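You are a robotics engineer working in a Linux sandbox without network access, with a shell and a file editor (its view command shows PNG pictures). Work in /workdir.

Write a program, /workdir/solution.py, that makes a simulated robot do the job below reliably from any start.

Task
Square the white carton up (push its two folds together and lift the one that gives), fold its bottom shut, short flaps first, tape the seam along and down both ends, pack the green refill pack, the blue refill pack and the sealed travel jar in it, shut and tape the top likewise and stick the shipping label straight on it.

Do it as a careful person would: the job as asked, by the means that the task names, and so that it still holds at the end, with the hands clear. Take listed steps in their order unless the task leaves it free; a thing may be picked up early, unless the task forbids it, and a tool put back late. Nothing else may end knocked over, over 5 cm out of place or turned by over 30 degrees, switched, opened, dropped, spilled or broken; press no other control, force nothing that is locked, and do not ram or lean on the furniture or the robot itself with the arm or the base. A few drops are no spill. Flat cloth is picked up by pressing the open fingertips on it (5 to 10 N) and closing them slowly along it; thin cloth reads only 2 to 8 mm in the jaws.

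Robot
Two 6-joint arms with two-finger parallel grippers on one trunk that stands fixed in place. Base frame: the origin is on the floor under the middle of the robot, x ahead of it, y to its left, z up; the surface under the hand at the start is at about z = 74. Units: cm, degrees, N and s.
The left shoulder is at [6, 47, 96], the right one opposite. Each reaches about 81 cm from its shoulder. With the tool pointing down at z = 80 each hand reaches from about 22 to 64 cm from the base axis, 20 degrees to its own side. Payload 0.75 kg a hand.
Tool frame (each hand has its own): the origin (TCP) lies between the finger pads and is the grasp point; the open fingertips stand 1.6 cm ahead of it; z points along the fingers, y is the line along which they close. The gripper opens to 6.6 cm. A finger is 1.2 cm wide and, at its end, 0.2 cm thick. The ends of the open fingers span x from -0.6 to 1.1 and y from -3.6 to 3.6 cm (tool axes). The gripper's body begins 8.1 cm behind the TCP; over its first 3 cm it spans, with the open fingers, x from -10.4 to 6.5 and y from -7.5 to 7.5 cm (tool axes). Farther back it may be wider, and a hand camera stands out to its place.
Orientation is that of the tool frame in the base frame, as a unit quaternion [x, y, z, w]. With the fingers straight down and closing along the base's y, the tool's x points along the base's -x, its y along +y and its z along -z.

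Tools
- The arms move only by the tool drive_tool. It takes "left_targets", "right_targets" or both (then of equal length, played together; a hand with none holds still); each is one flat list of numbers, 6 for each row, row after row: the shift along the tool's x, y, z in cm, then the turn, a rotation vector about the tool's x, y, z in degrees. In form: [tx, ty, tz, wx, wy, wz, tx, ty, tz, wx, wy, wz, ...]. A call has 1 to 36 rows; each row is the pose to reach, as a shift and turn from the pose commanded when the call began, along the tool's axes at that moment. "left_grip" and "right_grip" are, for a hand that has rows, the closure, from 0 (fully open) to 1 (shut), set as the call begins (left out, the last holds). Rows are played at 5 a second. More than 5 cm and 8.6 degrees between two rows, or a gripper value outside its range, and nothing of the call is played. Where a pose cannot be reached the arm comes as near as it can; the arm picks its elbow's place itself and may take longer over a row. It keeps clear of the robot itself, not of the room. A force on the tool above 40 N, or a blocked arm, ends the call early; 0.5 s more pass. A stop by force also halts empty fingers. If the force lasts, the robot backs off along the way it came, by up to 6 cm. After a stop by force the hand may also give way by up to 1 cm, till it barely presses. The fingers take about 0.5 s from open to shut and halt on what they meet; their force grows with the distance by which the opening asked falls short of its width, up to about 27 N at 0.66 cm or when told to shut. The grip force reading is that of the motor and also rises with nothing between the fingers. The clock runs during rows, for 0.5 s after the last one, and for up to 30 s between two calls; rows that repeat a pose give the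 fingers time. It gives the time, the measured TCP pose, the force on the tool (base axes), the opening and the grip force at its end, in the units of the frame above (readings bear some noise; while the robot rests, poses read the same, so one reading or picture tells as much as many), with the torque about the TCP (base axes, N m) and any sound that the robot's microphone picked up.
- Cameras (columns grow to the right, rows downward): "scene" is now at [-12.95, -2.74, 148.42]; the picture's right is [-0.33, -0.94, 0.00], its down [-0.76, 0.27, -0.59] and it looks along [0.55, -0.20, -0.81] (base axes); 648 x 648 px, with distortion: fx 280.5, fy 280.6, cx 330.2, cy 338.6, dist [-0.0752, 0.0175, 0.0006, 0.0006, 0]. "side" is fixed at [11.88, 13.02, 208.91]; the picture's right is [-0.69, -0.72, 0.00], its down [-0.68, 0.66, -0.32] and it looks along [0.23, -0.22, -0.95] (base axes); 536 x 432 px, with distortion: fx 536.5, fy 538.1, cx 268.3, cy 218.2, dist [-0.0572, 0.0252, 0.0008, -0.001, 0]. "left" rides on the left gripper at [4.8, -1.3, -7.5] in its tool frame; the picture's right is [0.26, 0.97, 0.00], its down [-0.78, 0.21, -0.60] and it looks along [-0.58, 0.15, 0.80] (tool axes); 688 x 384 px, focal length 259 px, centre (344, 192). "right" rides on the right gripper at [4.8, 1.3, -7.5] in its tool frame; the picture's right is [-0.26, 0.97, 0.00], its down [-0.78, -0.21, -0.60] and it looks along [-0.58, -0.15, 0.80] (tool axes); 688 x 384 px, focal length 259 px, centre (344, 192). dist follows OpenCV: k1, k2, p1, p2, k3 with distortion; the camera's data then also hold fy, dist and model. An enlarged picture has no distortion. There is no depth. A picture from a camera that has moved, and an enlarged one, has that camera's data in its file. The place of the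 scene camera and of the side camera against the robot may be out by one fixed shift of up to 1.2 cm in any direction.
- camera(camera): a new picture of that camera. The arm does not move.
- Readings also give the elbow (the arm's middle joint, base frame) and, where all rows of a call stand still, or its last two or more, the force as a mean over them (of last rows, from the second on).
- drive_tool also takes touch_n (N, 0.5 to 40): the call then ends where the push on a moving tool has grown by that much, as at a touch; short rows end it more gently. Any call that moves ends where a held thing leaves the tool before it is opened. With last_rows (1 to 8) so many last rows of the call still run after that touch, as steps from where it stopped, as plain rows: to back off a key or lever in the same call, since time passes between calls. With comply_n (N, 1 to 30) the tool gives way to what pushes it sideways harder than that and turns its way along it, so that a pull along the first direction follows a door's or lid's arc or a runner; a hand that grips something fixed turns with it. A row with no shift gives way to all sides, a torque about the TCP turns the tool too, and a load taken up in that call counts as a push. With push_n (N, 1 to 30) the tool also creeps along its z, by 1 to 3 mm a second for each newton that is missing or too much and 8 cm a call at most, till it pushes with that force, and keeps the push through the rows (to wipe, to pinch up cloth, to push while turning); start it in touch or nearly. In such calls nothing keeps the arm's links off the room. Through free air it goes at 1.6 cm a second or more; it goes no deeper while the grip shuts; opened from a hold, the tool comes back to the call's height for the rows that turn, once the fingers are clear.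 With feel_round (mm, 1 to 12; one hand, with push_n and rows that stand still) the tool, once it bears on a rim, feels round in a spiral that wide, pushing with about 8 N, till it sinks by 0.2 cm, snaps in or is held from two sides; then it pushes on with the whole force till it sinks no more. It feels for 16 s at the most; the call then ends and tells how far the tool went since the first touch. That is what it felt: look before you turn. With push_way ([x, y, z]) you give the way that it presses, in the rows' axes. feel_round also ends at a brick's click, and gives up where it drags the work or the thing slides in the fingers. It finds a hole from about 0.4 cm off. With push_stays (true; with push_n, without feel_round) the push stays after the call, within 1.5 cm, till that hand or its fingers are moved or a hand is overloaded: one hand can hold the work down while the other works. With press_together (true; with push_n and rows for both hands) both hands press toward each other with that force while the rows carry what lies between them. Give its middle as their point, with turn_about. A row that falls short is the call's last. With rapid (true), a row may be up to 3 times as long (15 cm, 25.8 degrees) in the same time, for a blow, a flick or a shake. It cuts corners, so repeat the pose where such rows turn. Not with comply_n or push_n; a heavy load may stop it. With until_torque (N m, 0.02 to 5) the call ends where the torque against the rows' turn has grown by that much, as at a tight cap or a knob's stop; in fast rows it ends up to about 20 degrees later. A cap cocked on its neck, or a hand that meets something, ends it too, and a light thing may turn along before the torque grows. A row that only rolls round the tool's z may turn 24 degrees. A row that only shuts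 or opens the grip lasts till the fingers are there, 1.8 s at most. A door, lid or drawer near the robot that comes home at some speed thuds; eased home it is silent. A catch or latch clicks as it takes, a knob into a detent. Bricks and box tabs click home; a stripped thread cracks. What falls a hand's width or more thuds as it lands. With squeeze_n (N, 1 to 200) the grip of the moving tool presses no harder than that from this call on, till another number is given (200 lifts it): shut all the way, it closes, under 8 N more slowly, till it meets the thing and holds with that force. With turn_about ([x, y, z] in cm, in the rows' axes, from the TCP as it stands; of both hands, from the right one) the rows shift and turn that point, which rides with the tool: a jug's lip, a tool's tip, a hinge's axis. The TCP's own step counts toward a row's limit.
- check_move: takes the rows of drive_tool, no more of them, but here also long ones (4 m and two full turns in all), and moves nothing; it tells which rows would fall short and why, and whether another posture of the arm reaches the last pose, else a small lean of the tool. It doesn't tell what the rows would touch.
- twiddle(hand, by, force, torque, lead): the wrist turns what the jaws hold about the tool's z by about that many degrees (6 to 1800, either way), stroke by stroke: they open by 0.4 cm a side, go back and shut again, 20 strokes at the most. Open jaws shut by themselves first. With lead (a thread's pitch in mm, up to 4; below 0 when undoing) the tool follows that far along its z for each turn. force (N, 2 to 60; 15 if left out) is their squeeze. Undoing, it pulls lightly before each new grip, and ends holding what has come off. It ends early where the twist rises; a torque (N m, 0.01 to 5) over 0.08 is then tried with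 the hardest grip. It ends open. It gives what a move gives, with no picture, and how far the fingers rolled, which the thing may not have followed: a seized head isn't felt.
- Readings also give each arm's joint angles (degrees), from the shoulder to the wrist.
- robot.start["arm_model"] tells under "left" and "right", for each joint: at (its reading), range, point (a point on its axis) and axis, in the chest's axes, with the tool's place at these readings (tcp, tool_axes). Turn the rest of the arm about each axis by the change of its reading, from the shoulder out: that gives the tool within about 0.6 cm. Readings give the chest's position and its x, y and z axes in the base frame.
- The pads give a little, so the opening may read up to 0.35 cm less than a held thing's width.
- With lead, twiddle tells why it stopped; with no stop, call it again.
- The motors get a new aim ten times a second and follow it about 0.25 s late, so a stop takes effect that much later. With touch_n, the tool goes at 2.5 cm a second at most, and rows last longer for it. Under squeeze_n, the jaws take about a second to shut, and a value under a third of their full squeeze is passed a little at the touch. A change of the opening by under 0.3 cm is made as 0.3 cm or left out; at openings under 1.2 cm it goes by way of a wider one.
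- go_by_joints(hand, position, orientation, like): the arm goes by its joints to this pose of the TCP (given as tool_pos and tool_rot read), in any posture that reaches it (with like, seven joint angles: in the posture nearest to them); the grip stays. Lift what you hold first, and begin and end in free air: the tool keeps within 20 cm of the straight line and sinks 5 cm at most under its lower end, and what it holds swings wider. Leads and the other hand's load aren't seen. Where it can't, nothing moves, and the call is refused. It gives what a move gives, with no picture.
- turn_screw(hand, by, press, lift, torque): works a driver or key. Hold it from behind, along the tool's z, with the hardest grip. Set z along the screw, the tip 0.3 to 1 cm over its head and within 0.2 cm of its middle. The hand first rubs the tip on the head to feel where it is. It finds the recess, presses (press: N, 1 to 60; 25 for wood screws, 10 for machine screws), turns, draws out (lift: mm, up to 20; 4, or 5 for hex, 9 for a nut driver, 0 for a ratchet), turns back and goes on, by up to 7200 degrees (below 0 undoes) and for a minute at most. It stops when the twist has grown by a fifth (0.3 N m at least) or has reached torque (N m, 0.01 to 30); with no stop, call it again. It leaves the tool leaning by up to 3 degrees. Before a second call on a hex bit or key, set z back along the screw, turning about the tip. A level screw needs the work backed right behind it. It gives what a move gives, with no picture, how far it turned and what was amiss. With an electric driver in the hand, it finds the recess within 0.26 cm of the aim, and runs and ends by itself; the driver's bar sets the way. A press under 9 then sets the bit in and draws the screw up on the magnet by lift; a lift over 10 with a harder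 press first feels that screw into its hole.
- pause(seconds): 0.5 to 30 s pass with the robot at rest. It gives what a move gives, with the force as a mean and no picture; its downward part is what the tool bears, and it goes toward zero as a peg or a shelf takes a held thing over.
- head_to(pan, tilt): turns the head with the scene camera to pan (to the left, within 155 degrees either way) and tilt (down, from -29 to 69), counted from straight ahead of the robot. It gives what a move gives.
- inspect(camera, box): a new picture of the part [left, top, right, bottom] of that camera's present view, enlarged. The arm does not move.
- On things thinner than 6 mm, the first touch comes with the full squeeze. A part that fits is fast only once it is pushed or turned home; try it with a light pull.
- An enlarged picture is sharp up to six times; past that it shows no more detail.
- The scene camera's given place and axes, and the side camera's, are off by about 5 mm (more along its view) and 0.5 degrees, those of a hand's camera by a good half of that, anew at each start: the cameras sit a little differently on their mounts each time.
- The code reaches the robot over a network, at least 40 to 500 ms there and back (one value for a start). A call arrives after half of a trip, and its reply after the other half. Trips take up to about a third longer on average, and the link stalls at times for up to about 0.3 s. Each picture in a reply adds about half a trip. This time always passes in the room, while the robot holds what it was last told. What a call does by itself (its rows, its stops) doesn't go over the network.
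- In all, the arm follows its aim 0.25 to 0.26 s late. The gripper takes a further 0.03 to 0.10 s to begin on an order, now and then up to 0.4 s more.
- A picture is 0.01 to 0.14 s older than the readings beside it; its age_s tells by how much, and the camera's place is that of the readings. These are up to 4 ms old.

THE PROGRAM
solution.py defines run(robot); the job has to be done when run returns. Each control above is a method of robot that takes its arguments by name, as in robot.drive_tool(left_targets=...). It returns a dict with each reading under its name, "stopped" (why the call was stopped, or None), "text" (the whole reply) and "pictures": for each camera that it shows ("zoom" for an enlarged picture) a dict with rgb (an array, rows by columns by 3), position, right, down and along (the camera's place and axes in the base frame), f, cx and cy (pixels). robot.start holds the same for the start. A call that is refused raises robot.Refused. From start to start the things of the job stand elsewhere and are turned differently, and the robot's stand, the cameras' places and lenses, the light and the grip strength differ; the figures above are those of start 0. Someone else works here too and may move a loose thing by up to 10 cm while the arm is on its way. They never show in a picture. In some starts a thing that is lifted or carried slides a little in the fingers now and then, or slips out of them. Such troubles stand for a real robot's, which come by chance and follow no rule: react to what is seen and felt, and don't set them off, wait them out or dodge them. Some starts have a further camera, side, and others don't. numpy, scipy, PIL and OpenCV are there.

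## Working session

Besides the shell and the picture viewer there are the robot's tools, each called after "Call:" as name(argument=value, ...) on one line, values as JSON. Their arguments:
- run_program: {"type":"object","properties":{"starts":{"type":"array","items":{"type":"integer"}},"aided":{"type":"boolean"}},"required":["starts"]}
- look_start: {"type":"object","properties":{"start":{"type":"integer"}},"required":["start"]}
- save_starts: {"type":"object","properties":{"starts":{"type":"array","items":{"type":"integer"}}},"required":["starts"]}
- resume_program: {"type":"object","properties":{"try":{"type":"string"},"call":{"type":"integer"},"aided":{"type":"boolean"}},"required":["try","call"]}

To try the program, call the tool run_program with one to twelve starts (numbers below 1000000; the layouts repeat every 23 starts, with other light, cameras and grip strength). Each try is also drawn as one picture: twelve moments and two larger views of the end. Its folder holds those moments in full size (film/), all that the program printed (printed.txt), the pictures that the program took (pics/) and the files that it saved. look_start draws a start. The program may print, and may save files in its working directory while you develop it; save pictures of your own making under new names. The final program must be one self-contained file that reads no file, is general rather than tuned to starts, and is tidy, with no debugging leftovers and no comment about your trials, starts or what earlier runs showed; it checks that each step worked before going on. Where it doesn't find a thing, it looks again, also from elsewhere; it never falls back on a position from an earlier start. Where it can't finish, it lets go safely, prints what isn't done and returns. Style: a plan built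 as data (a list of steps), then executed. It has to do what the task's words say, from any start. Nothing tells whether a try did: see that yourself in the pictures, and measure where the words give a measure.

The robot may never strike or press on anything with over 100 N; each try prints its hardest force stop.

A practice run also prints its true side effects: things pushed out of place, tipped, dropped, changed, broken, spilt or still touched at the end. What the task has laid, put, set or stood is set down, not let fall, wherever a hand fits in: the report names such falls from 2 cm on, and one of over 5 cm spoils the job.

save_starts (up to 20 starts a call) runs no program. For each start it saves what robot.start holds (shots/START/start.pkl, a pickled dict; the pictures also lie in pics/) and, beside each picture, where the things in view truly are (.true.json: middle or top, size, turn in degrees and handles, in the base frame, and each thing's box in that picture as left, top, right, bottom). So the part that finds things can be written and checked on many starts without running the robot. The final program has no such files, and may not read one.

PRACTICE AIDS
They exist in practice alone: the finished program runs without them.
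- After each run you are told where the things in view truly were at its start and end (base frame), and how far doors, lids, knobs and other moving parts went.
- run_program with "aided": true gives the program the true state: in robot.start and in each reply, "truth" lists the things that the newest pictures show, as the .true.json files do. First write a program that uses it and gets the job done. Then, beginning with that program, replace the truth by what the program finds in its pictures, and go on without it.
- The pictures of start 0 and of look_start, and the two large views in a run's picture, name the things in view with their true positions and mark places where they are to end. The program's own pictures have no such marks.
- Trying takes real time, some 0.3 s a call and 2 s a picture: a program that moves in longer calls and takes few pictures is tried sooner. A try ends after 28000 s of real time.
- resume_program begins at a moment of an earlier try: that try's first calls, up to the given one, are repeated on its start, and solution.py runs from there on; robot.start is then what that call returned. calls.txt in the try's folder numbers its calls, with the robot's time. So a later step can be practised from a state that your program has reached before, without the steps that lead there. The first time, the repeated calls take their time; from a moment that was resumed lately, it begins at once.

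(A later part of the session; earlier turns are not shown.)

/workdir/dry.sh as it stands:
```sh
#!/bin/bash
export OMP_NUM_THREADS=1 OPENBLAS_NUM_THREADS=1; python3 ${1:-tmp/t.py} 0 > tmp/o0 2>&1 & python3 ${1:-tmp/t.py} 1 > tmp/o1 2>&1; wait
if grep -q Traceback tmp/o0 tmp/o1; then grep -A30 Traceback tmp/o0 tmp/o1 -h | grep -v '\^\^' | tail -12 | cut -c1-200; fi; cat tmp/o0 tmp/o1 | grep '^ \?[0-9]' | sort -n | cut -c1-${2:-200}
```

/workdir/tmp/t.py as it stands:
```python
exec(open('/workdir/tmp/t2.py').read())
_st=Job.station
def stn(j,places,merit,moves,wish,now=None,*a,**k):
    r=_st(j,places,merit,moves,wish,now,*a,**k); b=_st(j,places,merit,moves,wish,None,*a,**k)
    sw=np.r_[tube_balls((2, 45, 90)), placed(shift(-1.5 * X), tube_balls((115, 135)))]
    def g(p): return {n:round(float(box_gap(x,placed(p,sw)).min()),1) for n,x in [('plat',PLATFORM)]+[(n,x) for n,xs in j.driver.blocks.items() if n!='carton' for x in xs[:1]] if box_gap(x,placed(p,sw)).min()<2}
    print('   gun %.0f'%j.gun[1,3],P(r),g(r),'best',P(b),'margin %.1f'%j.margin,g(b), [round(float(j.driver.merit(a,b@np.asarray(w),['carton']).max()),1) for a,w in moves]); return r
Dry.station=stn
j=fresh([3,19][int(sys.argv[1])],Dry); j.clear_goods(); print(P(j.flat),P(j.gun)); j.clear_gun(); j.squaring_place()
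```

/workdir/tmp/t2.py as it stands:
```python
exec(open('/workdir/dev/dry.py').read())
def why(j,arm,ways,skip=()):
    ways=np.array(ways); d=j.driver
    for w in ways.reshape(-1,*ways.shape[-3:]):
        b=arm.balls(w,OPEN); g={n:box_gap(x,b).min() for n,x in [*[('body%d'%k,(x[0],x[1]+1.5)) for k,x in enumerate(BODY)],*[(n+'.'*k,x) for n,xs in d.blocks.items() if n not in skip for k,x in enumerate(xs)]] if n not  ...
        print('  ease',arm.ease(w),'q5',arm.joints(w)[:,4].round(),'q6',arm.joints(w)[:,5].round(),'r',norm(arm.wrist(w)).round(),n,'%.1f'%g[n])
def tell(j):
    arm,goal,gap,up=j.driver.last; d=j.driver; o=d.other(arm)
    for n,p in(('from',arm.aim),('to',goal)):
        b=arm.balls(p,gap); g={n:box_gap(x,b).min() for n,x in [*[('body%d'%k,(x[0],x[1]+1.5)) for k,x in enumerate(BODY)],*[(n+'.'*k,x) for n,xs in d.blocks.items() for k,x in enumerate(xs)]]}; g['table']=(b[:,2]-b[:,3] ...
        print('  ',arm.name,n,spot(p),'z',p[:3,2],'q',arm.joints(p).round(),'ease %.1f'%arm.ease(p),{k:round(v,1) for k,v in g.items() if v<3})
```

```bash
cd /workdir; cut -c1-170 runs/165_start1255/log.txt | tail -24; echo; cut -c1-170 runs/165_start1262/log.txt | grep -v hand | tail -22
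```

```text
   v1 lying (46.4 -30.2 74.0 y-77) sh 2 q 0.73 
edge 29.8 34.4 gun (65.7 -64.4 76.9 y11) label (62.9 -5.4 81.5 y-1) ['(34.7 -9.2 76.0 y-98)', '(47.0 -4.3 76.0 y80)', '(50.3 15.5 79.1 y0)']
   v2 lying (46.6 -30.3 74.0 y-77) sh 2 q 0.72 
edge 29.8 34.4 gun (65.9 -64.6 76.9 y11) label (63.1 -5.5 81.5 y-1) ['(34.8 -9.2 76.0 y-98)', '(47.1 -4.3 76.0 y80)', '(50.4 15.5 79.1 y0)']
#1 survey done: call 78 t=147 cpu 28 margin 0.0 rss 359
   v3 hand jar (50.4 15.5 79.1 y0) -> (50.6 15.5 79.1 y0) q 0.82
   v4 hand jar (60.0 28.4 79.1 y0) -> (60.0 28.4 79.1 y0) q 0.39
   moved jar (60.0 28.4 79.1 y0) (56.4 26.7 79.1 y0)
   v5 hand blue pack (47.1 -4.3 76.0 y80) -> (47.1 -4.5 76.0 y80) q 0.73
   v6 hand blue pack (37.5 28.4 76.0 y0) -> (37.5 28.4 76.0 y1) q 0.82
   v7 hand green pack (34.8 -9.2 76.0 y-98) -> (35.0 -9.0 76.0 y-96) q 0.80
   v8 hand green pack (45.0 8.0 76.0 y45) -> (44.4 7.7 76.0 y44) q 0.82
   v9 hand green pack (44.4 7.7 76.0 y44) -> (45.2 7.4 76.0 y43) q 0.55
   v10 hand green pack (57.0 18.4 76.0 y0) -> (56.8 18.6 76.0 y-2) q 0.51
   v11 hand green pack (56.8 18.6 76.0 y-2) -> (56.8 18.6 76.0 y-1) q 0.58
   v12 hand green pack (57.0 18.4 76.0 y0) -> (56.9 18.6 76.0 y-2) q 0.53
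#2 clear_goods done: call 158 t=323 cpu 8 margin 0.0 rss 359
The carton is packed, taped and labelled.

   station squaring_place (38.6 -30.0 74.0 y-76) margin -0.1 own 2.4
#3 clear_gun done: call 138 t=298 cpu 4 margin -0.1 rss 362
   v10 lying (35.0 -27.7 74.0 y-76) sh 2 q 0.50 true (34.3 -27.7 y-76) z 74.6 sh 2
   station squaring_place (40.1 -29.0 74.0 y-76) margin -0.1 own 0.7
   v11 lying (35.0 -27.7 74.0 y-76) sh 2 q 0.50 true (34.3 -27.7 y-76) z 74.7 sh 2
   v12 lying (39.0 -28.8 74.0 y-75) sh 2 q 0.63 true (38.4 -28.8 y-75) z 74.7 sh 2
   station squaring_place (39.0 -28.8 74.0 y-75) margin 0.2 own 0.4
   v13 lying (39.0 -28.8 74.0 y-75) sh 2 q 0.60 true (38.4 -28.8 y-75) z 74.7 sh 2
   v14 lying (39.3 -30.3 74.0 y-75) sh 38 q 0.71 true (38.9 -30.3 y-75) z 78.8 sh 36
   v15 lying (39.0 -29.0 74.0 y-74) sh 87 q 0.67 true (38.5 -29.1 y-74) z 81.8 sh 87
#4 square_up done: call 175 t=405 cpu 9 margin 0.2 rss 362
   v16 lying (39.0 -29.1 74.0 y-74) sh 87 q 0.66 true (38.5 -29.1 y-74) z 81.8 sh 87
   station standing_place (29.6 -13.0 93.7 y-90) margin 0.8 own 0.8
   station landing_place (31.1 -22.0 93.7 y-90) margin 1.1 own 1.1
   v17 lying (39.0 -29.0 74.0 y-74) sh 87 q 0.64 true (38.5 -29.1 y-74) z 81.8 sh 87
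   v18 top (31.4 -20.8 93.7 y-93) sh 80 [ 3. -0.  1. -2.] q 0.55 true (31.1 -20.9 y-93) z 93.6 tilt 0 sh 80 bbf=0 fbf=0 lbf=0 rbf=0
#5 stand_up done: call 186 t=438 cpu 8 margin 1.1 rss 362
   station standing_place (29.6 -13.0 93.7 y-90) margin 0.8 own 0.8
   v19 top (31.5 -20.7 93.7 y-93) sh 81 [ 4. -1.  1. -2.] q 0.55 true (31.1 -20.9 y-93) z 93.6 tilt 0 sh 80 bbf=0 fbf=0 lbf=0 rbf=0
   v20 top (30.0 -12.7 93.7 y-91) sh 90 [109. 119.  -1.  -2.] q 0.50 true (29.5 -12.8 y-90) z 93.6 tilt 0 sh 87 bbf=-1 fbf=0 lbf=113 rbf=113
#6 fold_short_flaps done: call 199 t=484 cpu 5 margin 0.8 rss 362
The carton is packed, taped and labelled.
```

```bash
cd /workdir; S="[20,18]" ./dry.sh tmp/t5.py 260; grep '!!' tmp/o0 tmp/o1; cat src/[a-f]*.py > solution.py; python3 -m py_compile solution.py; cp solution.py tmp/final_0325.py
```

```text
18 e23 lab(47 12) gun-29 roll6 3.4/-0.4 2.3/-1.2 3.4/-0.4 2.3/-1.2 squar74 (40.1 -18.0 74.0 y-80) own 0.9 0l:label0.8 4r:plat0.7; closi86 (32.6 -11.5 86.3 y-90) 0l:ease0.3@0 r59 1r:plat0.9,front0.5 5r:ease0.5@0 r58 
20 e23 lab(42 -0) gun-17 roll10 0.2/1.5 1.2/1.5 3.0/1.5 2.9/1.5 squar74 (40.1 -29.0 74.0 y-76) own 0.6 0l:ease-0.1@2 r51; closi93 (29.6 -13.0 93.7 y-90) own 0.7; packi86 (28.1 0.5 86.3 y-90) own 0.2; closi86 (29.6 -10.0 86.3 y-85) own 0.4 0l:plat0.3,ease1.0@0 
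```

Call:
run_program(starts=[1268,1270,1273,1275,1276,1278,1279,1281,1283,1284,1286,1287])

```text
start 1268: the program ran to its end; ended at 1730 s after 825 calls; force stops 0; side effects: none; picture: runs/166_start1268/film.png
truly, at the start (base frame, cm): white carton middle [35.8, -19.7, 74.2], turned -62.0 degrees; refill pack middle [25.8, 7.2, 76.0], turned -91.0 degrees; white carton inside top [30.9, -22.2, 81.8], turned -62.0 degrees; refill pack middle [38.8, 6.8, 76.0], turned -30.0 degrees; sealed travel jar middle [35.7, 29.3, 79.1], turned -63.0 degrees; shipping label middle [51.6, 11.4, 81.5], turned -92.0 degrees; label feeder middle [54.2, 11.3, 77.7], turned -92.0 degrees; white carton left top flap middle [42.5, -12.1, 74.8], turned to 0.0 degrees (shut 90.0, open 0.0); white carton left wall middle [34.1, -16.6, 74.8], turned to 2.0 degrees (shut 90.0, open 0.0); white carton left bottom flap middle [25.7, -21.0, 74.8], turned to 0.0 degrees (shut 90.0, open 0.0); white carton front bottom flap middle [27.0, -24.3, 74.2], turned to 0.0 degrees (shut 90.0, open 0.0); white carton front top flap middle [44.5, -15.0, 74.2], turned to 0.0 degrees (shut 90.0, open 0.0); white carton back wall middle [42.8, -32.9, 75.1], turned to 178.0 degrees (shut 90.0, open 0.0); white carton back bottom flap middle [34.1, -37.5, 75.1], turned to 0.0 degrees (shut 90.0, open 0.0); white carton back top flap middle [51.5, -28.2, 75.1], turned to 0.0 degrees (shut 90.0, open 0.0)
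truly, at the end (base frame, cm): white carton middle [21.8, -14.3, 87.6], turned -89.0 degrees; refill pack middle [49.6, 37.8, 76.0], turned 1.0 degrees; white carton inside top [29.4, -14.2, 93.1], turned -89.0 degrees; refill pack middle [35.3, 37.9, 76.0], turned 1.0 degrees; sealed travel jar middle [60.1, 37.7, 79.1], turned -62.0 degrees; shipping label middle [51.6, 11.4, 81.5], turned -92.0 degrees; blue tape gun middle [42.1, -53.9, 76.9], turned 18.0 degrees
truly, parts that move: white carton left top flap turns from 90 (shut) to 0 (open) degrees: 0 at the start, 0 to 0 on the way, 0 at the end; white carton left wall turns from 90 (shut) to 0 (open) degrees: 2 at the start, 2 to 135 on the way, 89.8 at the end; white carton left bottom flap turns from 90 (shut) to 0 (open) degrees: 0 at the start, 0 to 172 on the way, 102.7 at the end; white carton front bottom flap turns from 90 (shut) to 0 (open) degrees: 0 at the start, -1.5 to 91.4 on the way, 91.1 at the end; white carton front top flap turns from 90 (shut) to 0 (open) degrees: 0 at the start, -0.1 to 7 on the way, 0.9 at the end; white carton back wall turns from 90 (shut) to 0 (open) degrees: 178 at the start, 45 to 178 on the way, 90.2 at the end; white carton back bottom flap turns from 90 (shut) to 0 (open) degrees: 0 at the start, -6.4 to 91.6 on the way, 90.9 at the end; white carton back top flap turns from 90 (shut) to 0 (open) degrees: 0 at the start, -1.6 to 4.4 on the way, 1.9 at the end
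Could not shut and tape the bottom: the tape does not take on the seam.
Could not shut and tape the bottom: the tape does not take on the seam.
Could not shut and tape the bottom: the carton is not to be seen.
Could not shut and tape the bottom: the tape does not take on the seam.
Not done: shut and tape the bottom; turn it over; spread its far flap; pack the green refill pack; pack the blue refill pack; pack the travel jar; fold the short flaps of the top; shut and tape the top; stick the label on; have the label sit straight

start 1270: the program ran to its end; ended at 212 s after 127 calls; force stops 0; side effects: none; picture: runs/166_start1270/film.png
truly, at the start (base frame, cm): white carton middle [34.3, -11.2, 74.2], turned -75.0 degrees; refill pack middle [30.2, 9.3, 76.0], turned 61.0 degrees; white carton inside top [29.0, -12.6, 81.8], turned -75.0 degrees; refill pack middle [44.9, 11.0, 76.0], turned 69.0 degrees; sealed travel jar middle [34.4, 22.8, 79.1], turned 20.0 degrees; shipping label middle [58.3, 9.4, 81.5], turned -66.0 degrees; white carton left wall middle [33.5, -7.8, 74.8], turned to 2.0 degrees (shut 90.0, open 0.0); white carton left bottom flap middle [24.3, -10.2, 74.8], turned to 0.0 degrees (shut 90.0, open 0.0); white carton front bottom flap middle [24.8, -13.7, 74.2], turned to 0.0 degrees (shut 90.0, open 0.0); white carton left top flap middle [42.6, -5.5, 74.8], turned to 0.0 degrees (shut 90.0, open 0.0); white carton front top flap middle [43.9, -8.8, 74.2], turned to 0.0 degrees (shut 90.0, open 0.0); white carton back wall middle [38.1, -25.8, 75.1], turned to 178.0 degrees (shut 90.0, open 0.0); white carton back bottom flap middle [28.5, -28.2, 75.1], turned to 0.0 degrees (shut 90.0, open 0.0); white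 carton back top flap middle [47.7, -23.3, 75.1], turned to 0.0 degrees (shut 90.0, open 0.0); label feeder middle [60.6, 10.5, 77.7], turned -66.0 degrees
truly, at the end (base frame, cm): white carton middle [34.3, -11.2, 74.2], turned -75.0 degrees; refill pack middle [30.2, 9.3, 76.0], turned 61.0 degrees; white carton inside top [29.0, -12.6, 81.8], turned -75.0 degrees; refill pack middle [44.9, 11.0, 76.0], turned 69.0 degrees; sealed travel jar middle [28.2, 33.7, 76.7], turned 164.0 degrees; shipping label middle [58.3, 9.4, 81.5], turned -66.0 degrees
truly, parts that move: white carton left wall turns from 90 (shut) to 0 (open) degrees: 2 at the start, 2 to 2 on the way, 2 at the end; white carton left bottom flap turns from 90 (shut) to 0 (open) degrees: 0 at the start, 0 to 0 on the way, 0 at the end; white carton front bottom flap turns from 90 (shut) to 0 (open) degrees: 0 at the start, 0 to 0 on the way, 0 at the end; white carton left top flap turns from 90 (shut) to 0 (open) degrees: 0 at the start, 0 to 0 on the way, 0 at the end; white carton front top flap turns from 90 (shut) to 0 (open) degrees: 0 at the start, 0 to 0 on the way, 0 at the end; white carton back wall turns from 90 (shut) to 0 (open) degrees: 178 at the start, 178 to 178 on the way, 178 at the end; white carton back bottom flap turns from 90 (shut) to 0 (open) degrees: 0 at the start, 0 to 0 on the way, 0 at the end; white carton back top flap turns from 90 (shut) to 0 (open) degrees: 0 at the start, 0 to 0 on the way, 0 at the end
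Could not make room for the carton: the jar is not to be seen.
Could not make room for the carton: the jar is not to be seen.
Could not make room for the carton: the jar is not to be seen.
Could not make room for the carton: the jar is not to be seen.
Not done: make room for the carton; square the carton up; stand it with its bottom up; fold the short flaps of the bottom; shut and tape the bottom; turn it over; spread its far flap; pack the green refill pack; pack the blue refill pack; pack the travel jar; fold the short flaps of the top; shut and tape the top; stick the label on; have the label sit straight

start 1273: the program ran to its end; ended at 821 s after 366 calls; force stops 0; side effects: none; picture: runs/166_start1273/film.png
truly, at the start (base frame, cm): white carton middle [49.0, -15.4, 74.2], turned -83.0 degrees; refill pack middle [28.0, 1.1, 76.0], turned -72.0 degrees; white carton inside top [43.6, -16.0, 81.8], turned -83.0 degrees; refill pack middle [37.4, 7.6, 76.0], turned -89.0 degrees; sealed travel jar middle [37.5, 25.2, 79.1], turned -176.0 degrees; shipping label middle [47.3, 14.7, 81.5], turned -108.0 degrees; white carton left bottom flap middle [39.2, -13.0, 74.8], turned to 0.0 degrees (shut 90.0, open 0.0); white carton front bottom flap middle [39.2, -16.6, 74.2], turned to 0.0 degrees (shut 90.0, open 0.0); white carton left wall middle [48.6, -11.9, 74.8], turned to 2.0 degrees (shut 90.0, open 0.0); white carton back bottom flap middle [41.0, -31.5, 75.1], turned to 0.0 degrees (shut 90.0, open 0.0); label feeder middle [49.8, 13.9, 77.7], turned -108.0 degrees; white carton back wall middle [50.8, -30.3, 75.1], turned to 178.0 degrees (shut 90.0, open 0.0); white carton left top flap middle [58.0, -10.8, 74.8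], turned to 0.0 degrees (shut 90.0, open 0.0); white carton front top flap middle [58.8, -14.2, 74.2], turned to 0.0 degrees (shut 90.0, open 0.0); white carton back top flap middle [60.6, -29.1, 75.1], turned to 0.0 degrees (shut 90.0, open 0.0)
truly, at the end (base frame, cm): white carton middle [20.9, -11.6, 87.6], turned -91.0 degrees; refill pack middle [33.2, 38.2, 76.0], turned 1.0 degrees; white carton inside top [28.6, -11.8, 93.1], turned -91.0 degrees; refill pack middle [48.6, 38.5, 76.0], turned 1.0 degrees; sealed travel jar middle [60.2, 39.0, 79.1], turned -176.0 degrees; shipping label middle [47.3, 14.7, 81.5], turned -108.0 degrees; blue tape gun middle [50.1, -56.1, 76.9], turned 20.0 degrees
truly, parts that move: white carton left bottom flap turns from 90 (shut) to 0 (open) degrees: 0 at the start, 0 to 172 on the way, 102.6 at the end; white carton front bottom flap turns from 90 (shut) to 0 (open) degrees: 0 at the start, -1.5 to 90.9 on the way, 54.3 at the end; white carton left wall turns from 90 (shut) to 0 (open) degrees: 2 at the start, 2 to 135 on the way, 87.4 at the end; white carton back bottom flap turns from 90 (shut) to 0 (open) degrees: 0 at the start, -2.1 to 91.2 on the way, 55.6 at the end; white carton back wall turns from 90 (shut) to 0 (open) degrees: 178 at the start, 45 to 178 on the way, 92.6 at the end; white carton left top flap turns from 90 (shut) to 0 (open) degrees: 0 at the start, 0 to 0 on the way, 0 at the end; white carton front top flap turns from 90 (shut) to 0 (open) degrees: 0 at the start, -1.6 to 5.7 on the way, 1.8 at the end; white carton back top flap turns from 90 (shut) to 0 (open) degrees: 0 at the start, -5.9 to 2.5 on the way, -0.5 at the end
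Could not shut and tape the bottom: the tape gun could not be gripped.
Could not shut and tape the bottom: the long flaps are not shut.
Could not shut and tape the bottom: the tape gun could not be gripped.
Could not shut and tape the bottom: the tape gun could not be gripped.
Not done: shut and tape the bottom; turn it over; spread its far flap; pack the green refill pack; pack the blue refill pack; pack the travel jar; fold the short flaps of the top; shut and tape the top; stick the label on; have the label sit straight

start 1275: the program ran to its end; ended at 1233 s after 616 calls; force stops 0; side effects: none; picture: runs/166_start1275/film.png
truly, at the start (base frame, cm): refill pack middle [28.6, 12.8, 76.0], turned -54.0 degrees; white carton inside top [25.7, -14.1, 81.8], turned -75.0 degrees; refill pack middle [27.4, 30.8, 76.0], turned 111.0 degrees; sealed travel jar middle [44.6, 24.7, 79.1], turned 83.0 degrees; shipping label middle [43.1, 10.7, 81.5], turned -64.0 degrees; label feeder middle [45.5, 11.9, 77.7], turned -64.0 degrees; white carton left wall middle [30.1, -9.3, 74.8], turned to 2.0 degrees (shut 90.0, open 0.0); white carton left top flap middle [39.3, -6.9, 74.8], turned to 0.0 degrees (shut 90.0, open 0.0); white carton front top flap middle [40.6, -10.2, 74.2], turned to 0.0 degrees (shut 90.0, open 0.0); white carton left bottom flap middle [20.9, -11.8, 74.8], turned to 0.0 degrees (shut 90.0, open 0.0); white carton front bottom flap middle [21.4, -15.3, 74.2], turned to 0.0 degrees (shut 90.0, open 0.0); white carton back wall middle [34.8, -27.2, 75.1], turned to 178.0 degrees (shut 90.0, open 0.0); white carton back top flap middle [44.4, -24.7, 75.1], turned to 0.0 degrees (shut 90.0, open 0.0); white carton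 back bottom flap middle [25.3, -29.8, 75.1], turned to 0.0 degrees (shut 90.0, open 0.0); leaflet middle [72.7, -18.5, 87.3], turned -80.0 degrees
truly, at the end (base frame, cm): white carton middle [36.7, 1.6, 80.2], turned -87.0 degrees; refill pack middle [28.8, 8.2, 76.7], turned -1.0 degrees; white carton inside top [29.0, 1.2, 74.8], turned -87.0 degrees; refill pack middle [30.3, -5.8, 76.7], turned 7.0 degrees; sealed travel jar middle [60.8, 33.4, 76.7], turned -1.0 degrees; shipping label middle [43.1, 10.7, 81.5], turned -64.0 degrees; blue tape gun middle [34.3, -55.7, 76.9], turned 21.0 degrees; white carton left top flap middle [28.4, 12.1, 89.7], turned to -1.1 degrees (shut 90.0, open 0.0)
truly, parts that move: white carton left wall turns from 90 (shut) to 0 (open) degrees: 2 at the start, 2 to 135 on the way, 87.4 at the end; white carton left top flap turns from 90 (shut) to 0 (open) degrees: 0 at the start, -1.1 to 0 on the way, -1.1 at the end; white carton front top flap turns from 90 (shut) to 0 (open) degrees: 0 at the start, -87.6 to 4.5 on the way, -44.3 at the end; white carton left bottom flap turns from 90 (shut) to 0 (open) degrees: 0 at the start, 0 to 172 on the way, 90 at the end; white carton front bottom flap turns from 90 (shut) to 0 (open) degrees: 0 at the start, -1.5 to 90.6 on the way, 90.3 at the end; white carton back wall turns from 90 (shut) to 0 (open) degrees: 178 at the start, 45 to 178 on the way, 92.6 at the end; white carton back top flap turns from 90 (shut) to 0 (open) degrees: 0 at the start, -1.6 to 3.8 on the way, 0 at the end; white carton back bottom flap turns from 90 (shut) to 0 (open) degrees: 0 at the start, -2.8 to 91.2 on the way, 90.3 at the end
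Could not shut and tape the bottom: the gun has slipped out of the hand.
Could not pack the travel jar: the jar could not be picked up.
Could not pack the travel jar: the jar is not to be seen.
Could not pack the travel jar: the jar is not to be seen.
Could not pack the travel jar: the jar is not to be seen.
Not done: pack the travel jar; fold the short flaps of the top; shut and tape the top; stick the label on; have the label sit straight

start 1276: the program ran to its end; ended at 3212 s after 1399 calls; force stops 0; side effects: none; picture: runs/166_start1276/film.png
truly, at the start (base frame, cm): white carton middle [43.4, -14.4, 74.2], turned -58.0 degrees; refill pack middle [31.0, 13.0, 76.0], turned -87.0 degrees; white carton inside top [38.8, -17.3, 81.8], turned -58.0 degrees; refill pack middle [41.4, 11.3, 76.0], turned -112.0 degrees; sealed travel jar middle [37.3, 26.9, 79.1], turned 25.0 degrees; shipping label middle [54.6, 11.3, 81.5], turned -80.0 degrees; white carton left bottom flap middle [33.5, -16.4, 74.8], turned to 0.0 degrees (shut 90.0, open 0.0); white carton left wall middle [41.5, -11.4, 74.8], turned to 2.0 degrees (shut 90.0, open 0.0); white carton front bottom flap middle [35.0, -19.6, 74.2], turned to 0.0 degrees (shut 90.0, open 0.0); label feeder middle [57.1, 11.8, 77.7], turned -80.0 degrees; white carton left top flap middle [49.6, -6.4, 74.8], turned to 0.0 degrees (shut 90.0, open 0.0); white carton front top flap middle [51.8, -9.2, 74.2], turned to 0.0 degrees (shut 90.0, open 0.0); white carton back bottom flap middle [43.0, -32.3, 75.1], turned to 0.0 degrees (shut 90.0, open 0.0); white carton back wall middle [51.3, -27.1, 75.1], turned to 178.0 degrees (shut 90.0, open 0.0); white carton back top flap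 middle [59.7, -21.9, 75.1], turned to 0.0 degrees (shut 90.0, open 0.0)
truly, at the end (base frame, cm): white carton middle [43.1, -9.9, 80.2], turned -91.0 degrees; refill pack middle [36.2, -3.4, 76.7], turned -6.0 degrees; refill pack middle [35.6, -17.2, 76.7], turned 2.0 degrees; shipping label middle [38.2, -9.8, 86.5], turned 179.0 degrees
truly, parts that move: white carton left bottom flap turns from 90 (shut) to 0 (open) degrees: 0 at the start, 0 to 171.3 on the way, 89.7 at the end; white carton left wall turns from 90 (shut) to 0 (open) degrees: 2 at the start, 2 to 135 on the way, 89.2 at the end; white carton front bottom flap turns from 90 (shut) to 0 (open) degrees: 0 at the start, 0 to 90.9 on the way, 90 at the end; white carton left top flap turns from 90 (shut) to 0 (open) degrees: 0 at the start, 0 to 161.4 on the way, 98.2 at the end; white carton front top flap turns from 90 (shut) to 0 (open) degrees: 0 at the start, -90.7 to 91.1 on the way, 90.8 at the end; white carton back bottom flap turns from 90 (shut) to 0 (open) degrees: 0 at the start, -4.2 to 91.3 on the way, 90 at the end; white carton back wall turns from 90 (shut) to 0 (open) degrees: 178 at the start, 45 to 178 on the way, 90.8 at the end; white carton back top flap turns from 90 (shut) to 0 (open) degrees: 0 at the start, -1.1 to 91 on the way, 90.6 at the end
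Could not shut and tape the bottom: the right arm cannot reach far enough.
Could not shut and tape the bottom: the right arm cannot reach far enough.
Could not shut and tape the top: the right arm cannot reach far enough.
Could not shut and tape the top: the right arm cannot reach far enough.
The carton is packed, taped and labelled.

start 1278: the program ran to its end; ended at 1267 s after 584 calls; force stops 0; side effects: none; picture: runs/166_start1278/film.png
truly, at the start (base frame, cm): white carton middle [46.9, -30.2, 74.2], turned -77.0 degrees; refill pack middle [35.0, -9.2, 76.0], turned -98.0 degrees; white carton inside top [41.5, -31.4, 81.8], turned -77.0 degrees; refill pack middle [47.3, -4.1, 76.0], turned 80.0 degrees; sealed travel jar middle [50.5, 15.8, 79.1], turned -137.0 degrees; shipping label middle [63.4, -5.2, 81.5], turned -91.0 degrees; white carton front bottom flap middle [37.2, -32.4, 74.2], turned to 0.0 degrees (shut 90.0, open 0.0); white carton left bottom flap middle [36.8, -28.9, 74.8], turned to 0.0 degrees (shut 90.0, open 0.0); white carton back bottom flap middle [40.6, -47.0, 75.1], turned to 0.0 degrees (shut 90.0, open 0.0); white carton left wall middle [46.1, -26.8, 74.8], turned to 2.0 degrees (shut 90.0, open 0.0); white carton back wall middle [50.2, -44.8, 75.1], turned to 178.0 degrees (shut 90.0, open 0.0); white carton left top flap middle [55.3, -24.6, 74.8], turned to 0.0 degrees (shut 90.0, open 0.0); white carton front top flap middle [56.5, -28.0, 74.2], turned to 0.0 degrees (shut 90.0, open 0.0); white carton back top flap middle [59.9, -42.6, 75.1], turned to 0.0 degrees (shut 90.0, open 0.0); label feeder middle [66.0, -5.3, 77.7], turned -91.0 degrees; blue tape gun middle [51.6, -62.4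, 76.9], turned 12.0 degrees
truly, at the end (base frame, cm): white carton middle [48.3, 4.3, 80.2], turned -105.0 degrees; refill pack middle [63.3, 17.2, 76.0], turned 3.0 degrees; refill pack middle [43.3, 13.3, 76.8], turned -19.0 degrees; sealed travel jar middle [59.4, 28.7, 79.1], turned -138.0 degrees; shipping label middle [63.4, -5.2, 81.5], turned -91.0 degrees; blue tape gun middle [50.2, -61.9, 76.9], turned 11.0 degrees
truly, parts that move: white carton front bottom flap turns from 90 (shut) to 0 (open) degrees: 0 at the start, 0 to 91.1 on the way, 90.4 at the end; white carton left bottom flap turns from 90 (shut) to 0 (open) degrees: 0 at the start, 0 to 172 on the way, 90.5 at the end; white carton back bottom flap turns from 90 (shut) to 0 (open) degrees: 0 at the start, -3.9 to 91.5 on the way, 90.3 at the end; white carton left wall turns from 90 (shut) to 0 (open) degrees: 2 at the start, 2 to 135 on the way, 89.4 at the end; white carton back wall turns from 90 (shut) to 0 (open) degrees: 178 at the start, 45 to 178 on the way, 90.6 at the end; white carton left top flap turns from 90 (shut) to 0 (open) degrees: 0 at the start, -4.3 to 3 on the way, -1.1 at the end; white carton front top flap turns from 90 (shut) to 0 (open) degrees: 0 at the start, -91.7 to 1.1 on the way, -40.8 at the end; white carton back top flap turns from 90 (shut) to 0 (open) degrees: 0 at the start, -1.3 to 3 on the way, 1.2 at the end
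Could not shut and tape the bottom: the gun has slipped out of the hand.
Could not pack the blue refill pack: the blue pack is not to be seen.
Could not pack the blue refill pack: the blue pack is not to be seen.
Could not pack the blue refill pack: the blue pack is not to be seen.
Could not pack the blue refill pack: the blue pack is not to be seen.
Not done: pack the blue refill pack; pack the travel jar; fold the short flaps of the top; shut and tape the top; stick the label on; have the label sit straight

start 1279: the program ran to its end; ended at 1521 s after 732 calls; force stops 0; side effects: none; picture: runs/166_start1279/film.png
truly, at the start (base frame, cm): white carton middle [45.4, -7.8, 74.2], turned -77.0 degrees; refill pack middle [26.5, 11.5, 76.0], turned -77.0 degrees; white carton inside top [40.1, -9.1, 81.8], turned -77.0 degrees; refill pack middle [42.4, 14.2, 76.0], turned -33.0 degrees; sealed travel jar middle [30.2, 25.6, 79.1], turned 49.0 degrees; shipping label middle [56.1, 14.5, 81.5], turned -93.0 degrees; white carton left bottom flap middle [35.4, -6.6, 74.8], turned to 0.0 degrees (shut 90.0, open 0.0); white carton front bottom flap middle [35.8, -10.1, 74.2], turned to 0.0 degrees (shut 90.0, open 0.0); white carton left wall middle [44.6, -4.4, 74.8], turned to 2.0 degrees (shut 90.0, open 0.0); white carton back bottom flap middle [39.3, -24.7, 75.1], turned to 0.0 degrees (shut 90.0, open 0.0); white carton back wall middle [48.9, -22.4, 75.1], turned to 178.0 degrees (shut 90.0, open 0.0); white carton left top flap middle [53.8, -2.2, 74.8], turned to 0.0 degrees (shut 90.0, open 0.0); white carton front top flap middle [55.0, -5.5, 74.2], turned to 0.0 degrees (shut 90.0, open 0.0)
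truly, at the end (base frame, cm): white carton middle [40.1, -12.5, 80.2], turned -96.0 degrees; refill pack middle [34.0, -5.4, 76.7], turned -8.0 degrees; refill pack middle [32.2, -19.7, 76.7], turned -1.0 degrees; sealed travel jar middle [34.4, -12.7, 79.5], turned 41.0 degrees; shipping label middle [35.4, -11.9, 86.4], turned 175.0 degrees; blue tape gun middle [40.1, -53.0, 76.9], turned 23.0 degrees
truly, parts that move: white carton left bottom flap turns from 90 (shut) to 0 (open) degrees: 0 at the start, 0 to 172 on the way, 89.7 at the end; white carton front bottom flap turns from 90 (shut) to 0 (open) degrees: 0 at the start, -1.5 to 91.4 on the way, 90 at the end; white carton left wall turns from 90 (shut) to 0 (open) degrees: 2 at the start, 2 to 135 on the way, 89.7 at the end; white carton back bottom flap turns from 90 (shut) to 0 (open) degrees: 0 at the start, -3.9 to 91.5 on the way, 90 at the end; white carton back wall turns from 90 (shut) to 0 (open) degrees: 178 at the start, 45 to 178 on the way, 90.3 at the end; white carton left top flap turns from 90 (shut) to 0 (open) degrees: 0 at the start, -0.7 to 161.3 on the way, 101.1 at the end; white carton front top flap turns from 90 (shut) to 0 (open) degrees: 0 at the start, -92.6 to 91.2 on the way, 91 at the end; white carton back top flap turns from 90 (shut) to 0 (open) degrees: 0 at the start, -1.1 to 91.1 on the way, 90.6 at the end
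The carton is packed, taped and labelled.

start 1281: the program ran to its end; ended at 1468 s after 723 calls; force stops 0; side effects: none; picture: runs/166_start1281/film.png
truly, at the start (base frame, cm): white carton middle [40.5, -11.3, 74.2], turned -81.0 degrees; refill pack middle [32.1, 13.5, 76.0], turned -77.0 degrees; white carton inside top [35.1, -12.1, 81.8], turned -81.0 degrees; refill pack middle [44.0, 13.0, 76.0], turned -51.0 degrees; sealed travel jar middle [36.9, 30.3, 79.1], turned 163.0 degrees; shipping label middle [58.4, 15.1, 81.5], turned -108.0 degrees; white carton left bottom flap middle [30.6, -9.3, 74.8], turned to 0.0 degrees (shut 90.0, open 0.0); white carton left wall middle [40.0, -7.8, 74.8], turned to 2.0 degrees (shut 90.0, open 0.0); white carton front bottom flap middle [30.7, -12.8, 74.2], turned to 0.0 degrees (shut 90.0, open 0.0); white carton left top flap middle [49.3, -6.4, 74.8], turned to 0.0 degrees (shut 90.0, open 0.0); white carton back bottom flap middle [33.0, -27.6, 75.1], turned to 0.0 degrees (shut 90.0, open 0.0); white carton front top flap middle [50.3, -9.8, 74.2], turned to 0.0 degrees (shut 90.0, open 0.0); white carton back wall middle [42.8, -26.1, 75.1], turned to 178.0 degrees (shut 90.0, open 0.0); white carton back top flap middle [52.6, -24.6, 75.1], turned to 0.0 degrees (shut 90.0, open 0.0); label feeder middle [60.9, 14.3, 77.7], turned -108.0 degrees
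truly, at the end (base frame, cm): white carton middle [42.1, -12.8, 80.2], turned -90.0 degrees; refill pack middle [34.3, -6.4, 76.7], turned -5.0 degrees; white carton inside top [34.4, -12.7, 74.8], turned -90.0 degrees; refill pack middle [34.3, -20.3, 76.7], turned 7.0 degrees; sealed travel jar middle [36.0, -13.3, 79.5], turned 163.0 degrees; shipping label middle [37.4, -12.8, 86.5], turned -180.0 degrees
truly, parts that move: white carton left bottom flap turns from 90 (shut) to 0 (open) degrees: 0 at the start, 0 to 172 on the way, 89.7 at the end; white carton left wall turns from 90 (shut) to 0 (open) degrees: 2 at the start, 2 to 135 on the way, 88.9 at the end; white carton front bottom flap turns from 90 (shut) to 0 (open) degrees: 0 at the start, 0 to 90.9 on the way, 90 at the end; white carton left top flap turns from 90 (shut) to 0 (open) degrees: 0 at the start, -0.2 to 161.6 on the way, 98.8 at the end; white carton back bottom flap turns from 90 (shut) to 0 (open) degrees: 0 at the start, -8.3 to 91.2 on the way, 90 at the end; white carton front top flap turns from 90 (shut) to 0 (open) degrees: 0 at the start, -92.5 to 91.1 on the way, 90.7 at the end; white carton back wall turns from 90 (shut) to 0 (open) degrees: 178 at the start, 45 to 178 on the way, 91.1 at the end; white carton back top flap turns from 90 (shut) to 0 (open) degrees: 0 at the start, -1.8 to 90.8 on the way, 90.6 at the end
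The carton is packed, taped and labelled.

start 1283: the program ran to its end; ended at 973 s after 452 calls; force stops 0; side effects: none; picture: runs/166_start1283/film.png
truly, at the start (base frame, cm): refill pack middle [31.3, 12.2, 76.0], turned -168.0 degrees; white carton inside top [27.0, -9.5, 81.8], turned -80.0 degrees; refill pack middle [24.9, 40.0, 76.0], turned 179.0 degrees; sealed travel jar middle [31.0, 32.4, 79.1], turned -84.0 degrees; shipping label middle [47.2, 11.5, 81.5], turned -94.0 degrees; white carton left wall middle [31.7, -5.0, 74.8], turned to 2.0 degrees (shut 90.0, open 0.0); white carton left bottom flap middle [22.4, -6.7, 74.8], turned to 0.0 degrees (shut 90.0, open 0.0); white carton front bottom flap middle [22.6, -10.3, 74.2], turned to 0.0 degrees (shut 90.0, open 0.0); white carton left top flap middle [41.0, -3.3, 74.8], turned to 0.0 degrees (shut 90.0, open 0.0); white carton front top flap middle [42.1, -6.7, 74.2], turned to 0.0 degrees (shut 90.0, open 0.0); white carton back wall middle [35.0, -23.2, 75.1], turned to 178.0 degrees (shut 90.0, open 0.0); white carton back bottom flap middle [25.3, -25.0, 75.1], turned to 0.0 degrees (shut 90.0, open 0.0); label feeder middle [49.8, 11.3, 77.7], turned -94.0 degrees; white carton back top flap middle [44.7, -21.5, 75.1], turned to 0.0 degrees (shut 90.0, open 0.0)
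truly, at the end (base frame, cm): white carton middle [21.5, -12.1, 87.6], turned -91.0 degrees; refill pack middle [47.0, 38.2, 76.0], turned 0.0 degrees; white carton inside top [29.2, -12.2, 93.1], turned -91.0 degrees; refill pack middle [24.9, 40.0, 76.0], turned 179.0 degrees; sealed travel jar middle [58.7, 38.2, 79.1], turned -83.0 degrees; shipping label middle [47.2, 11.5, 81.5], turned -94.0 degrees
truly, parts that move: white carton left wall turns from 90 (shut) to 0 (open) degrees: 2 at the start, 2 to 135 on the way, 87.5 at the end; white carton left bottom flap turns from 90 (shut) to 0 (open) degrees: 0 at the start, 0 to 172 on the way, 101.2 at the end; white carton front bottom flap turns from 90 (shut) to 0 (open) degrees: 0 at the start, 0 to 90.6 on the way, 90.6 at the end; white carton left top flap turns from 90 (shut) to 0 (open) degrees: 0 at the start, 0 to 0 on the way, 0 at the end; white carton front top flap turns from 90 (shut) to 0 (open) degrees: 0 at the start, -2 to 4 on the way, 1.9 at the end; white carton back wall turns from 90 (shut) to 0 (open) degrees: 178 at the start, 45 to 178 on the way, 92.5 at the end; white carton back bottom flap turns from 90 (shut) to 0 (open) degrees: 0 at the start, -7.6 to 90.8 on the way, 90.6 at the end; white carton back top flap turns from 90 (shut) to 0 (open) degrees: 0 at the start, -1.1 to 3.6 on the way, -0.5 at the end
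Could not turn it over: the right arm was stopped on its way.
Could not turn it over: the right arm was stopped on its way.
Could not turn it over: the right arm was stopped on its way.
Could not turn it over: the right arm was stopped on its way.
Not done: turn it over; spread its far flap; pack the green refill pack; pack the blue refill pack; pack the travel jar; fold the short flaps of the top; shut and tape the top; stick the label on; have the label sit straight

start 1284: the program ran to its end; ended at 1823 s after 891 calls; force stops 0; side effects: none; picture: runs/166_start1284/film.png
truly, at the start (base frame, cm): white carton middle [41.1, -24.4, 74.2], turned -88.0 degrees; refill pack middle [29.1, 13.2, 76.0], turned -68.0 degrees; white carton inside top [35.6, -24.6, 81.8], turned -88.0 degrees; refill pack middle [24.8, -4.4, 76.0], turned 132.0 degrees; sealed travel jar middle [51.0, 10.7, 79.1], turned 162.0 degrees; shipping label middle [48.6, -3.2, 81.5], turned -82.0 degrees; white carton left bottom flap middle [31.5, -21.1, 74.8], turned to 0.0 degrees (shut 90.0, open 0.0); white carton left wall middle [41.0, -20.9, 74.8], turned to 2.0 degrees (shut 90.0, open 0.0); white carton front bottom flap middle [31.2, -24.7, 74.2], turned to 0.0 degrees (shut 90.0, open 0.0); label feeder middle [51.1, -2.9, 77.7], turned -82.0 degrees; white carton left top flap middle [50.5, -20.6, 74.8], turned to 0.0 degrees (shut 90.0, open 0.0); white carton back bottom flap middle [31.6, -39.7, 75.1], turned to 0.0 degrees (shut 90.0, open 0.0); white carton front top flap middle [51.0, -24.1, 74.2], turned to 0.0 degrees (shut 90.0, open 0.0); white carton back wall middle [41.5, -39.4, 75.1], turned to 178.0 degrees (shut 90.0, open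 0.0); white carton back top flap middle [51.4, -39.1, 75.1], turned to 0.0 degrees (shut 90.0, open 0.0); leaflet middle [74.0, -28.2, 87.3], turned -80.0 degrees
truly, at the end (base frame, cm): white carton middle [43.3, -20.7, 80.2], turned -66.0 degrees; refill pack middle [34.1, -18.4, 76.7], turned 21.0 degrees; white carton inside top [36.3, -23.8, 74.8], turned -66.0 degrees; refill pack middle [40.3, -30.8, 76.7], turned -153.0 degrees; sealed travel jar middle [38.9, -23.1, 79.5], turned -168.0 degrees; shipping label middle [39.0, -23.0, 86.4], turned -156.0 degrees; blue tape gun middle [45.1, -64.0, 76.9], turned -9.0 degrees
truly, parts that move: white carton left bottom flap turns from 90 (shut) to 0 (open) degrees: 0 at the start, 0 to 172 on the way, 89.7 at the end; white carton left wall turns from 90 (shut) to 0 (open) degrees: 2 at the start, 2 to 135 on the way, 89.5 at the end; white carton front bottom flap turns from 90 (shut) to 0 (open) degrees: 0 at the start, -1.5 to 91.2 on the way, 90 at the end; white carton left top flap turns from 90 (shut) to 0 (open) degrees: 0 at the start, 0 to 172 on the way, 103.6 at the end; white carton back bottom flap turns from 90 (shut) to 0 (open) degrees: 0 at the start, -7 to 91.4 on the way, 90 at the end; white carton front top flap turns from 90 (shut) to 0 (open) degrees: 0 at the start, -91.2 to 91.1 on the way, 91 at the end; white carton back wall turns from 90 (shut) to 0 (open) degrees: 178 at the start, 45 to 178 on the way, 90.5 at the end; white carton back top flap turns from 90 (shut) to 0 (open) degrees: 0 at the start, -1.7 to 91.1 on the way, 90.5 at the end
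Could not pack the blue refill pack: the blue pack has slipped out of the hand.
The carton is packed, taped and labelled.

start 1286: the program ran to its end; ended at 1710 s after 750 calls; force stops 0; side effects: none; picture: runs/166_start1286/film.png
truly, at the start (base frame, cm): white carton middle [44.1, -21.1, 74.2], turned -76.0 degrees; refill pack middle [41.7, -1.7, 76.0], turned -27.0 degrees; white carton inside top [38.8, -22.4, 81.8], turned -76.0 degrees; refill pack middle [39.7, 24.7, 76.0], turned -168.0 degrees; sealed travel jar middle [44.0, 9.8, 79.1], turned -98.0 degrees; shipping label middle [56.5, 0.2, 81.5], turned -78.0 degrees; white carton left bottom flap middle [34.0, -20.1, 74.8], turned to 0.0 degrees (shut 90.0, open 0.0); white carton front bottom flap middle [34.5, -23.6, 74.2], turned to 0.0 degrees (shut 90.0, open 0.0); white carton left wall middle [43.2, -17.7, 74.8], turned to 2.0 degrees (shut 90.0, open 0.0); white carton back bottom flap middle [38.3, -38.1, 75.1], turned to 0.0 degrees (shut 90.0, open 0.0); white carton back wall middle [47.8, -35.6, 75.1], turned to 178.0 degrees (shut 90.0, open 0.0); white carton left top flap middle [52.4, -15.3, 74.8], turned to 0.0 degrees (shut 90.0, open 0.0); white carton front top flap middle [53.7, -18.6, 74.2], turned to 0.0 degrees (shut 90.0, open 0.0); white carton back top flap middle [57.4, -33.1, 75.1], turned to 0.0 degrees (shut 90.0, open 0.0); label feeder middle [59.1, 0.7, 77.7], turned -78.0 degrees
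truly, at the end (base frame, cm): white carton middle [48.3, -17.1, 80.2], turned -51.0 degrees; refill pack middle [38.7, -15.8, 76.7], turned 35.0 degrees; white carton inside top [42.4, -22.0, 74.8], turned -51.0 degrees; refill pack middle [47.9, -27.1, 76.7], turned 43.0 degrees; sealed travel jar middle [44.1, -20.7, 79.5], turned -59.0 degrees; shipping label middle [45.0, -20.6, 86.5], turned -141.0 degrees
truly, parts that move: white carton left bottom flap turns from 90 (shut) to 0 (open) degrees: 0 at the start, 0 to 171.7 on the way, 89.7 at the end; white carton front bottom flap turns from 90 (shut) to 0 (open) degrees: 0 at the start, -1.5 to 91.1 on the way, 90 at the end; white carton left wall turns from 90 (shut) to 0 (open) degrees: 2 at the start, 2 to 135 on the way, 89.3 at the end; white carton back bottom flap turns from 90 (shut) to 0 (open) degrees: 0 at the start, -2 to 91.4 on the way, 90 at the end; white carton back wall turns from 90 (shut) to 0 (open) degrees: 178 at the start, 45 to 178 on the way, 90.7 at the end; white carton left top flap turns from 90 (shut) to 0 (open) degrees: 0 at the start, -3.6 to 161 on the way, 97.2 at the end; white carton front top flap turns from 90 (shut) to 0 (open) degrees: 0 at the start, -88.2 to 91 on the way, 90.7 at the end; white carton back top flap turns from 90 (shut) to 0 (open) degrees: 0 at the start, -1.3 to 90.9 on the way, 90.6 at the end
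Could not stick the label on: the left arm cannot reach far enough.
Could not stick the label on: the label is not to be seen.
Could not stick the label on: the label is not to be seen.
Could not stick the label on: the label is not to be seen.
Not done: stick the label on; have the label sit straight

start 1287: the program ran to its end; ended at 532 s after 208 calls; force stops 0; side effects: none; picture: runs/166_start1287/film.png
truly, at the start (base frame, cm): white carton middle [42.2, -14.7, 74.2], turned -85.0 degrees; refill pack middle [31.9, 12.3, 76.0], turned -68.0 degrees; white carton inside top [36.7, -15.2, 81.8], turned -85.0 degrees; refill pack middle [43.1, 13.0, 76.0], turned -95.0 degrees; sealed travel jar middle [45.3, 26.3, 79.1], turned 179.0 degrees; shipping label middle [53.7, 14.9, 81.5], turned -110.0 degrees; white carton left bottom flap middle [32.4, -12.1, 74.8], turned to 0.0 degrees (shut 90.0, open 0.0); white carton front bottom flap middle [32.3, -15.6, 74.2], turned to 0.0 degrees (shut 90.0, open 0.0); white carton left wall middle [41.8, -11.2, 74.8], turned to 2.0 degrees (shut 90.0, open 0.0); white carton left top flap middle [51.3, -10.3, 74.8], turned to 0.0 degrees (shut 90.0, open 0.0); white carton back bottom flap middle [33.7, -30.5, 75.1], turned to 0.0 degrees (shut 90.0, open 0.0); white carton front top flap middle [52.0, -13.8, 74.2], turned to 0.0 degrees (shut 90.0, open 0.0); white carton back wall middle [43.5, -29.6, 75.1], turned to 178.0 degrees (shut 90.0, open 0.0); label feeder middle [56.1, 14.0, 77.7], turned -110.0 degrees; white carton back top flap middle [53.4, -28.7, 75.1], turned to 0.0 degrees (shut 90.0, open 0.0)
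truly, at the end (base frame, cm): white carton middle [33.7, 32.0, 76.2], turned -88.0 degrees; refill pack middle [35.0, 46.4, 76.0], turned 1.0 degrees; white carton inside top [28.3, 30.4, 83.7], turned -88.0 degrees; refill pack middle [51.3, 42.8, 76.0], turned 148.0 degrees; sealed travel jar middle [60.3, 37.7, 79.1], turned 179.0 degrees; shipping label middle [53.7, 14.9, 81.5], turned -110.0 degrees; white carton left bottom flap middle [24.1, 35.2, 80.1], turned to -0.7 degrees (shut 90.0, open 0.0); white carton left wall middle [33.6, 35.5, 80.1], turned to 21.8 degrees (shut 90.0, open 0.0); white carton front bottom flap middle [23.8, 31.7, 76.3], turned to 1.1 degrees (shut 90.0, open 0.0); white carton left top flap middle [43.1, 35.8, 80.1], turned to -0.1 degrees (shut 90.0, open 0.0); white carton front top flap middle [43.6, 32.3, 76.3], turned to 1.0 degrees (shut 90.0, open 0.0)
truly, parts that move: white carton left bottom flap turns from 90 (shut) to 0 (open) degrees: 0 at the start, -0.7 to 0 on the way, -0.7 at the end; white carton front bottom flap turns from 90 (shut) to 0 (open) degrees: 0 at the start, 0 to 1.1 on the way, 1.1 at the end; white carton left wall turns from 90 (shut) to 0 (open) degrees: 2 at the start, 2 to 100.5 on the way, 21.8 at the end; white carton left top flap turns from 90 (shut) to 0 (open) degrees: 0 at the start, -0.1 to 0 on the way, -0.1 at the end; white carton back bottom flap turns from 90 (shut) to 0 (open) degrees: 0 at the start, -0.8 to 0 on the way, -0.8 at the end; white carton front top flap turns from 90 (shut) to 0 (open) degrees: 0 at the start, 0 to 1 on the way, 1 at the end; white carton back wall turns from 90 (shut) to 0 (open) degrees: 178 at the start, 79.5 to 178 on the way, 158.2 at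 the end; white carton back top flap turns from 90 (shut) to 0 (open) degrees: 0 at the start, 0 to 0.4 on the way, 0.4 at the end
Could not square the carton up: the right arm cannot reach far enough.
Could not square the carton up: the right arm cannot reach far enough.
Could not square the carton up: the right arm cannot reach far enough.
Could not square the carton up: the right arm cannot reach far enough.
Not done: square the carton up; stand it with its bottom up; fold the short flaps of the bottom; shut and tape the bottom; turn it over; spread its far flap; pack the green refill pack; pack the blue refill pack; pack the travel jar; fold the short flaps of the top; shut and tape the top; stick the label on; have the label sit straight
```

```bash
cd /workdir; l(){ ls runs/166_start$1/pics/*.png | tail -$2 | xargs -n1 basename | sed 's/.png//; s/_zoom/z/; s/_left/L/; s/_right/R/; s/_scene/S/' | tr '\n' ' '; echo; }; l 1270 26; l 1275 40; l 1273 50; l 1287 40; l 1278 20; l 1283 20; l 1286 30; l 1268 150
```

```text
091z 092z 093z 095z 096z 097z 100L 109z 110z 111z 117z 119L 121z 122z 123z 129z 132L 134z 135z 136z 141z 144L 146z 147z 148z 153z 
569L 578z 580L 590z 592L 601z 603L 610z 615z 617z 619z 620z 621L 622L 624L 631z 632z 633z 638z 639z 641z 642z 643L 644L 646L 648z 649z 650z 656z 657z 659z 660z 661L 662L 664L 666z 667z 668z 673z 674z 
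229z 238z 244z 251z 252z 254R 257z 259R 261z 263R 265z 267R 269z 271R 280z 284z 290z 295z 303z 310z 314z 320z 325z 333z 334z 336R 338z 340R 342z 344R 347z 349R 351z 353R 361z 365z 371z 376z 387z 388z 390R 392z 394R 396z 398R 400z 402R 404z 407R 415z 
087z 088z 089z 090z 092z 093z 094z 095z 096z 097z 100L 115L 117L 134L 137L 153L 156z 157z 159z 165z 170z 185z 198z 199z 208z 209z 219z 220z 221z 223z 228z 229z 230z 232z 237z 238z 239z 240z 246z 247z 
589L 596z 597z 598z 603z 605L 612z 613z 614z 620z 622L 624z 625z 626z 631z 633L 635z 636z 637z 642z 
416z 419z 432z 440z 441z 442z 444L 447R 449z 460z 461z 462z 474z 475z 476z 489z 490z 491z 503z 504z 
706z 709z 724z 732z 733z 734z 736L 739R 741z 742z 747z 754z 755z 766z 767z 770z 787z 788z 789z 790z 795z 796z 797z 798z 803z 804z 805z 806z 811z 812z 
379z 380z 385z 388z 391z 395z 396z 402z 403z 408z 409z 414z 417z 420z 425z 426z 432z 440z 442z 447z 448z 449z 450z 453z 454z 460z 466z 475z 476z 478R 489z 491z 493z 497z 500z 507z 509z 511z 513z 517z 519z 522z 523z 530z 531z 536z 537z 542z 543z 548z 552z 556z 557z 562z 563z 568z 569z 574z 577z 581z 582z 588z 589z 594z 595z 600z 603z 606z 610z 611z 616z 617z 622z 624z 629z 632z 636z 637z 643z 651z 653z 658z 659z 660z 663z 664z 671z 672z 675z 676z 683z 688z 696z 697z 699R 709z 712z 714z 718z 721z 728z 730z 732z 734z 738z 740z 742z 743z 750z 751z 756z 757z 763z 766z 770z 771z 776z 777z 782z 785z 789z 790z 795z 796z 801z 802z 808z 811z 815z 816z 821z 822z 827z 828z 833z 836z 840z 841z 846z 847z 852z 853z 859z 862z 865z 870z 878z 880z 884z 885z 
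```

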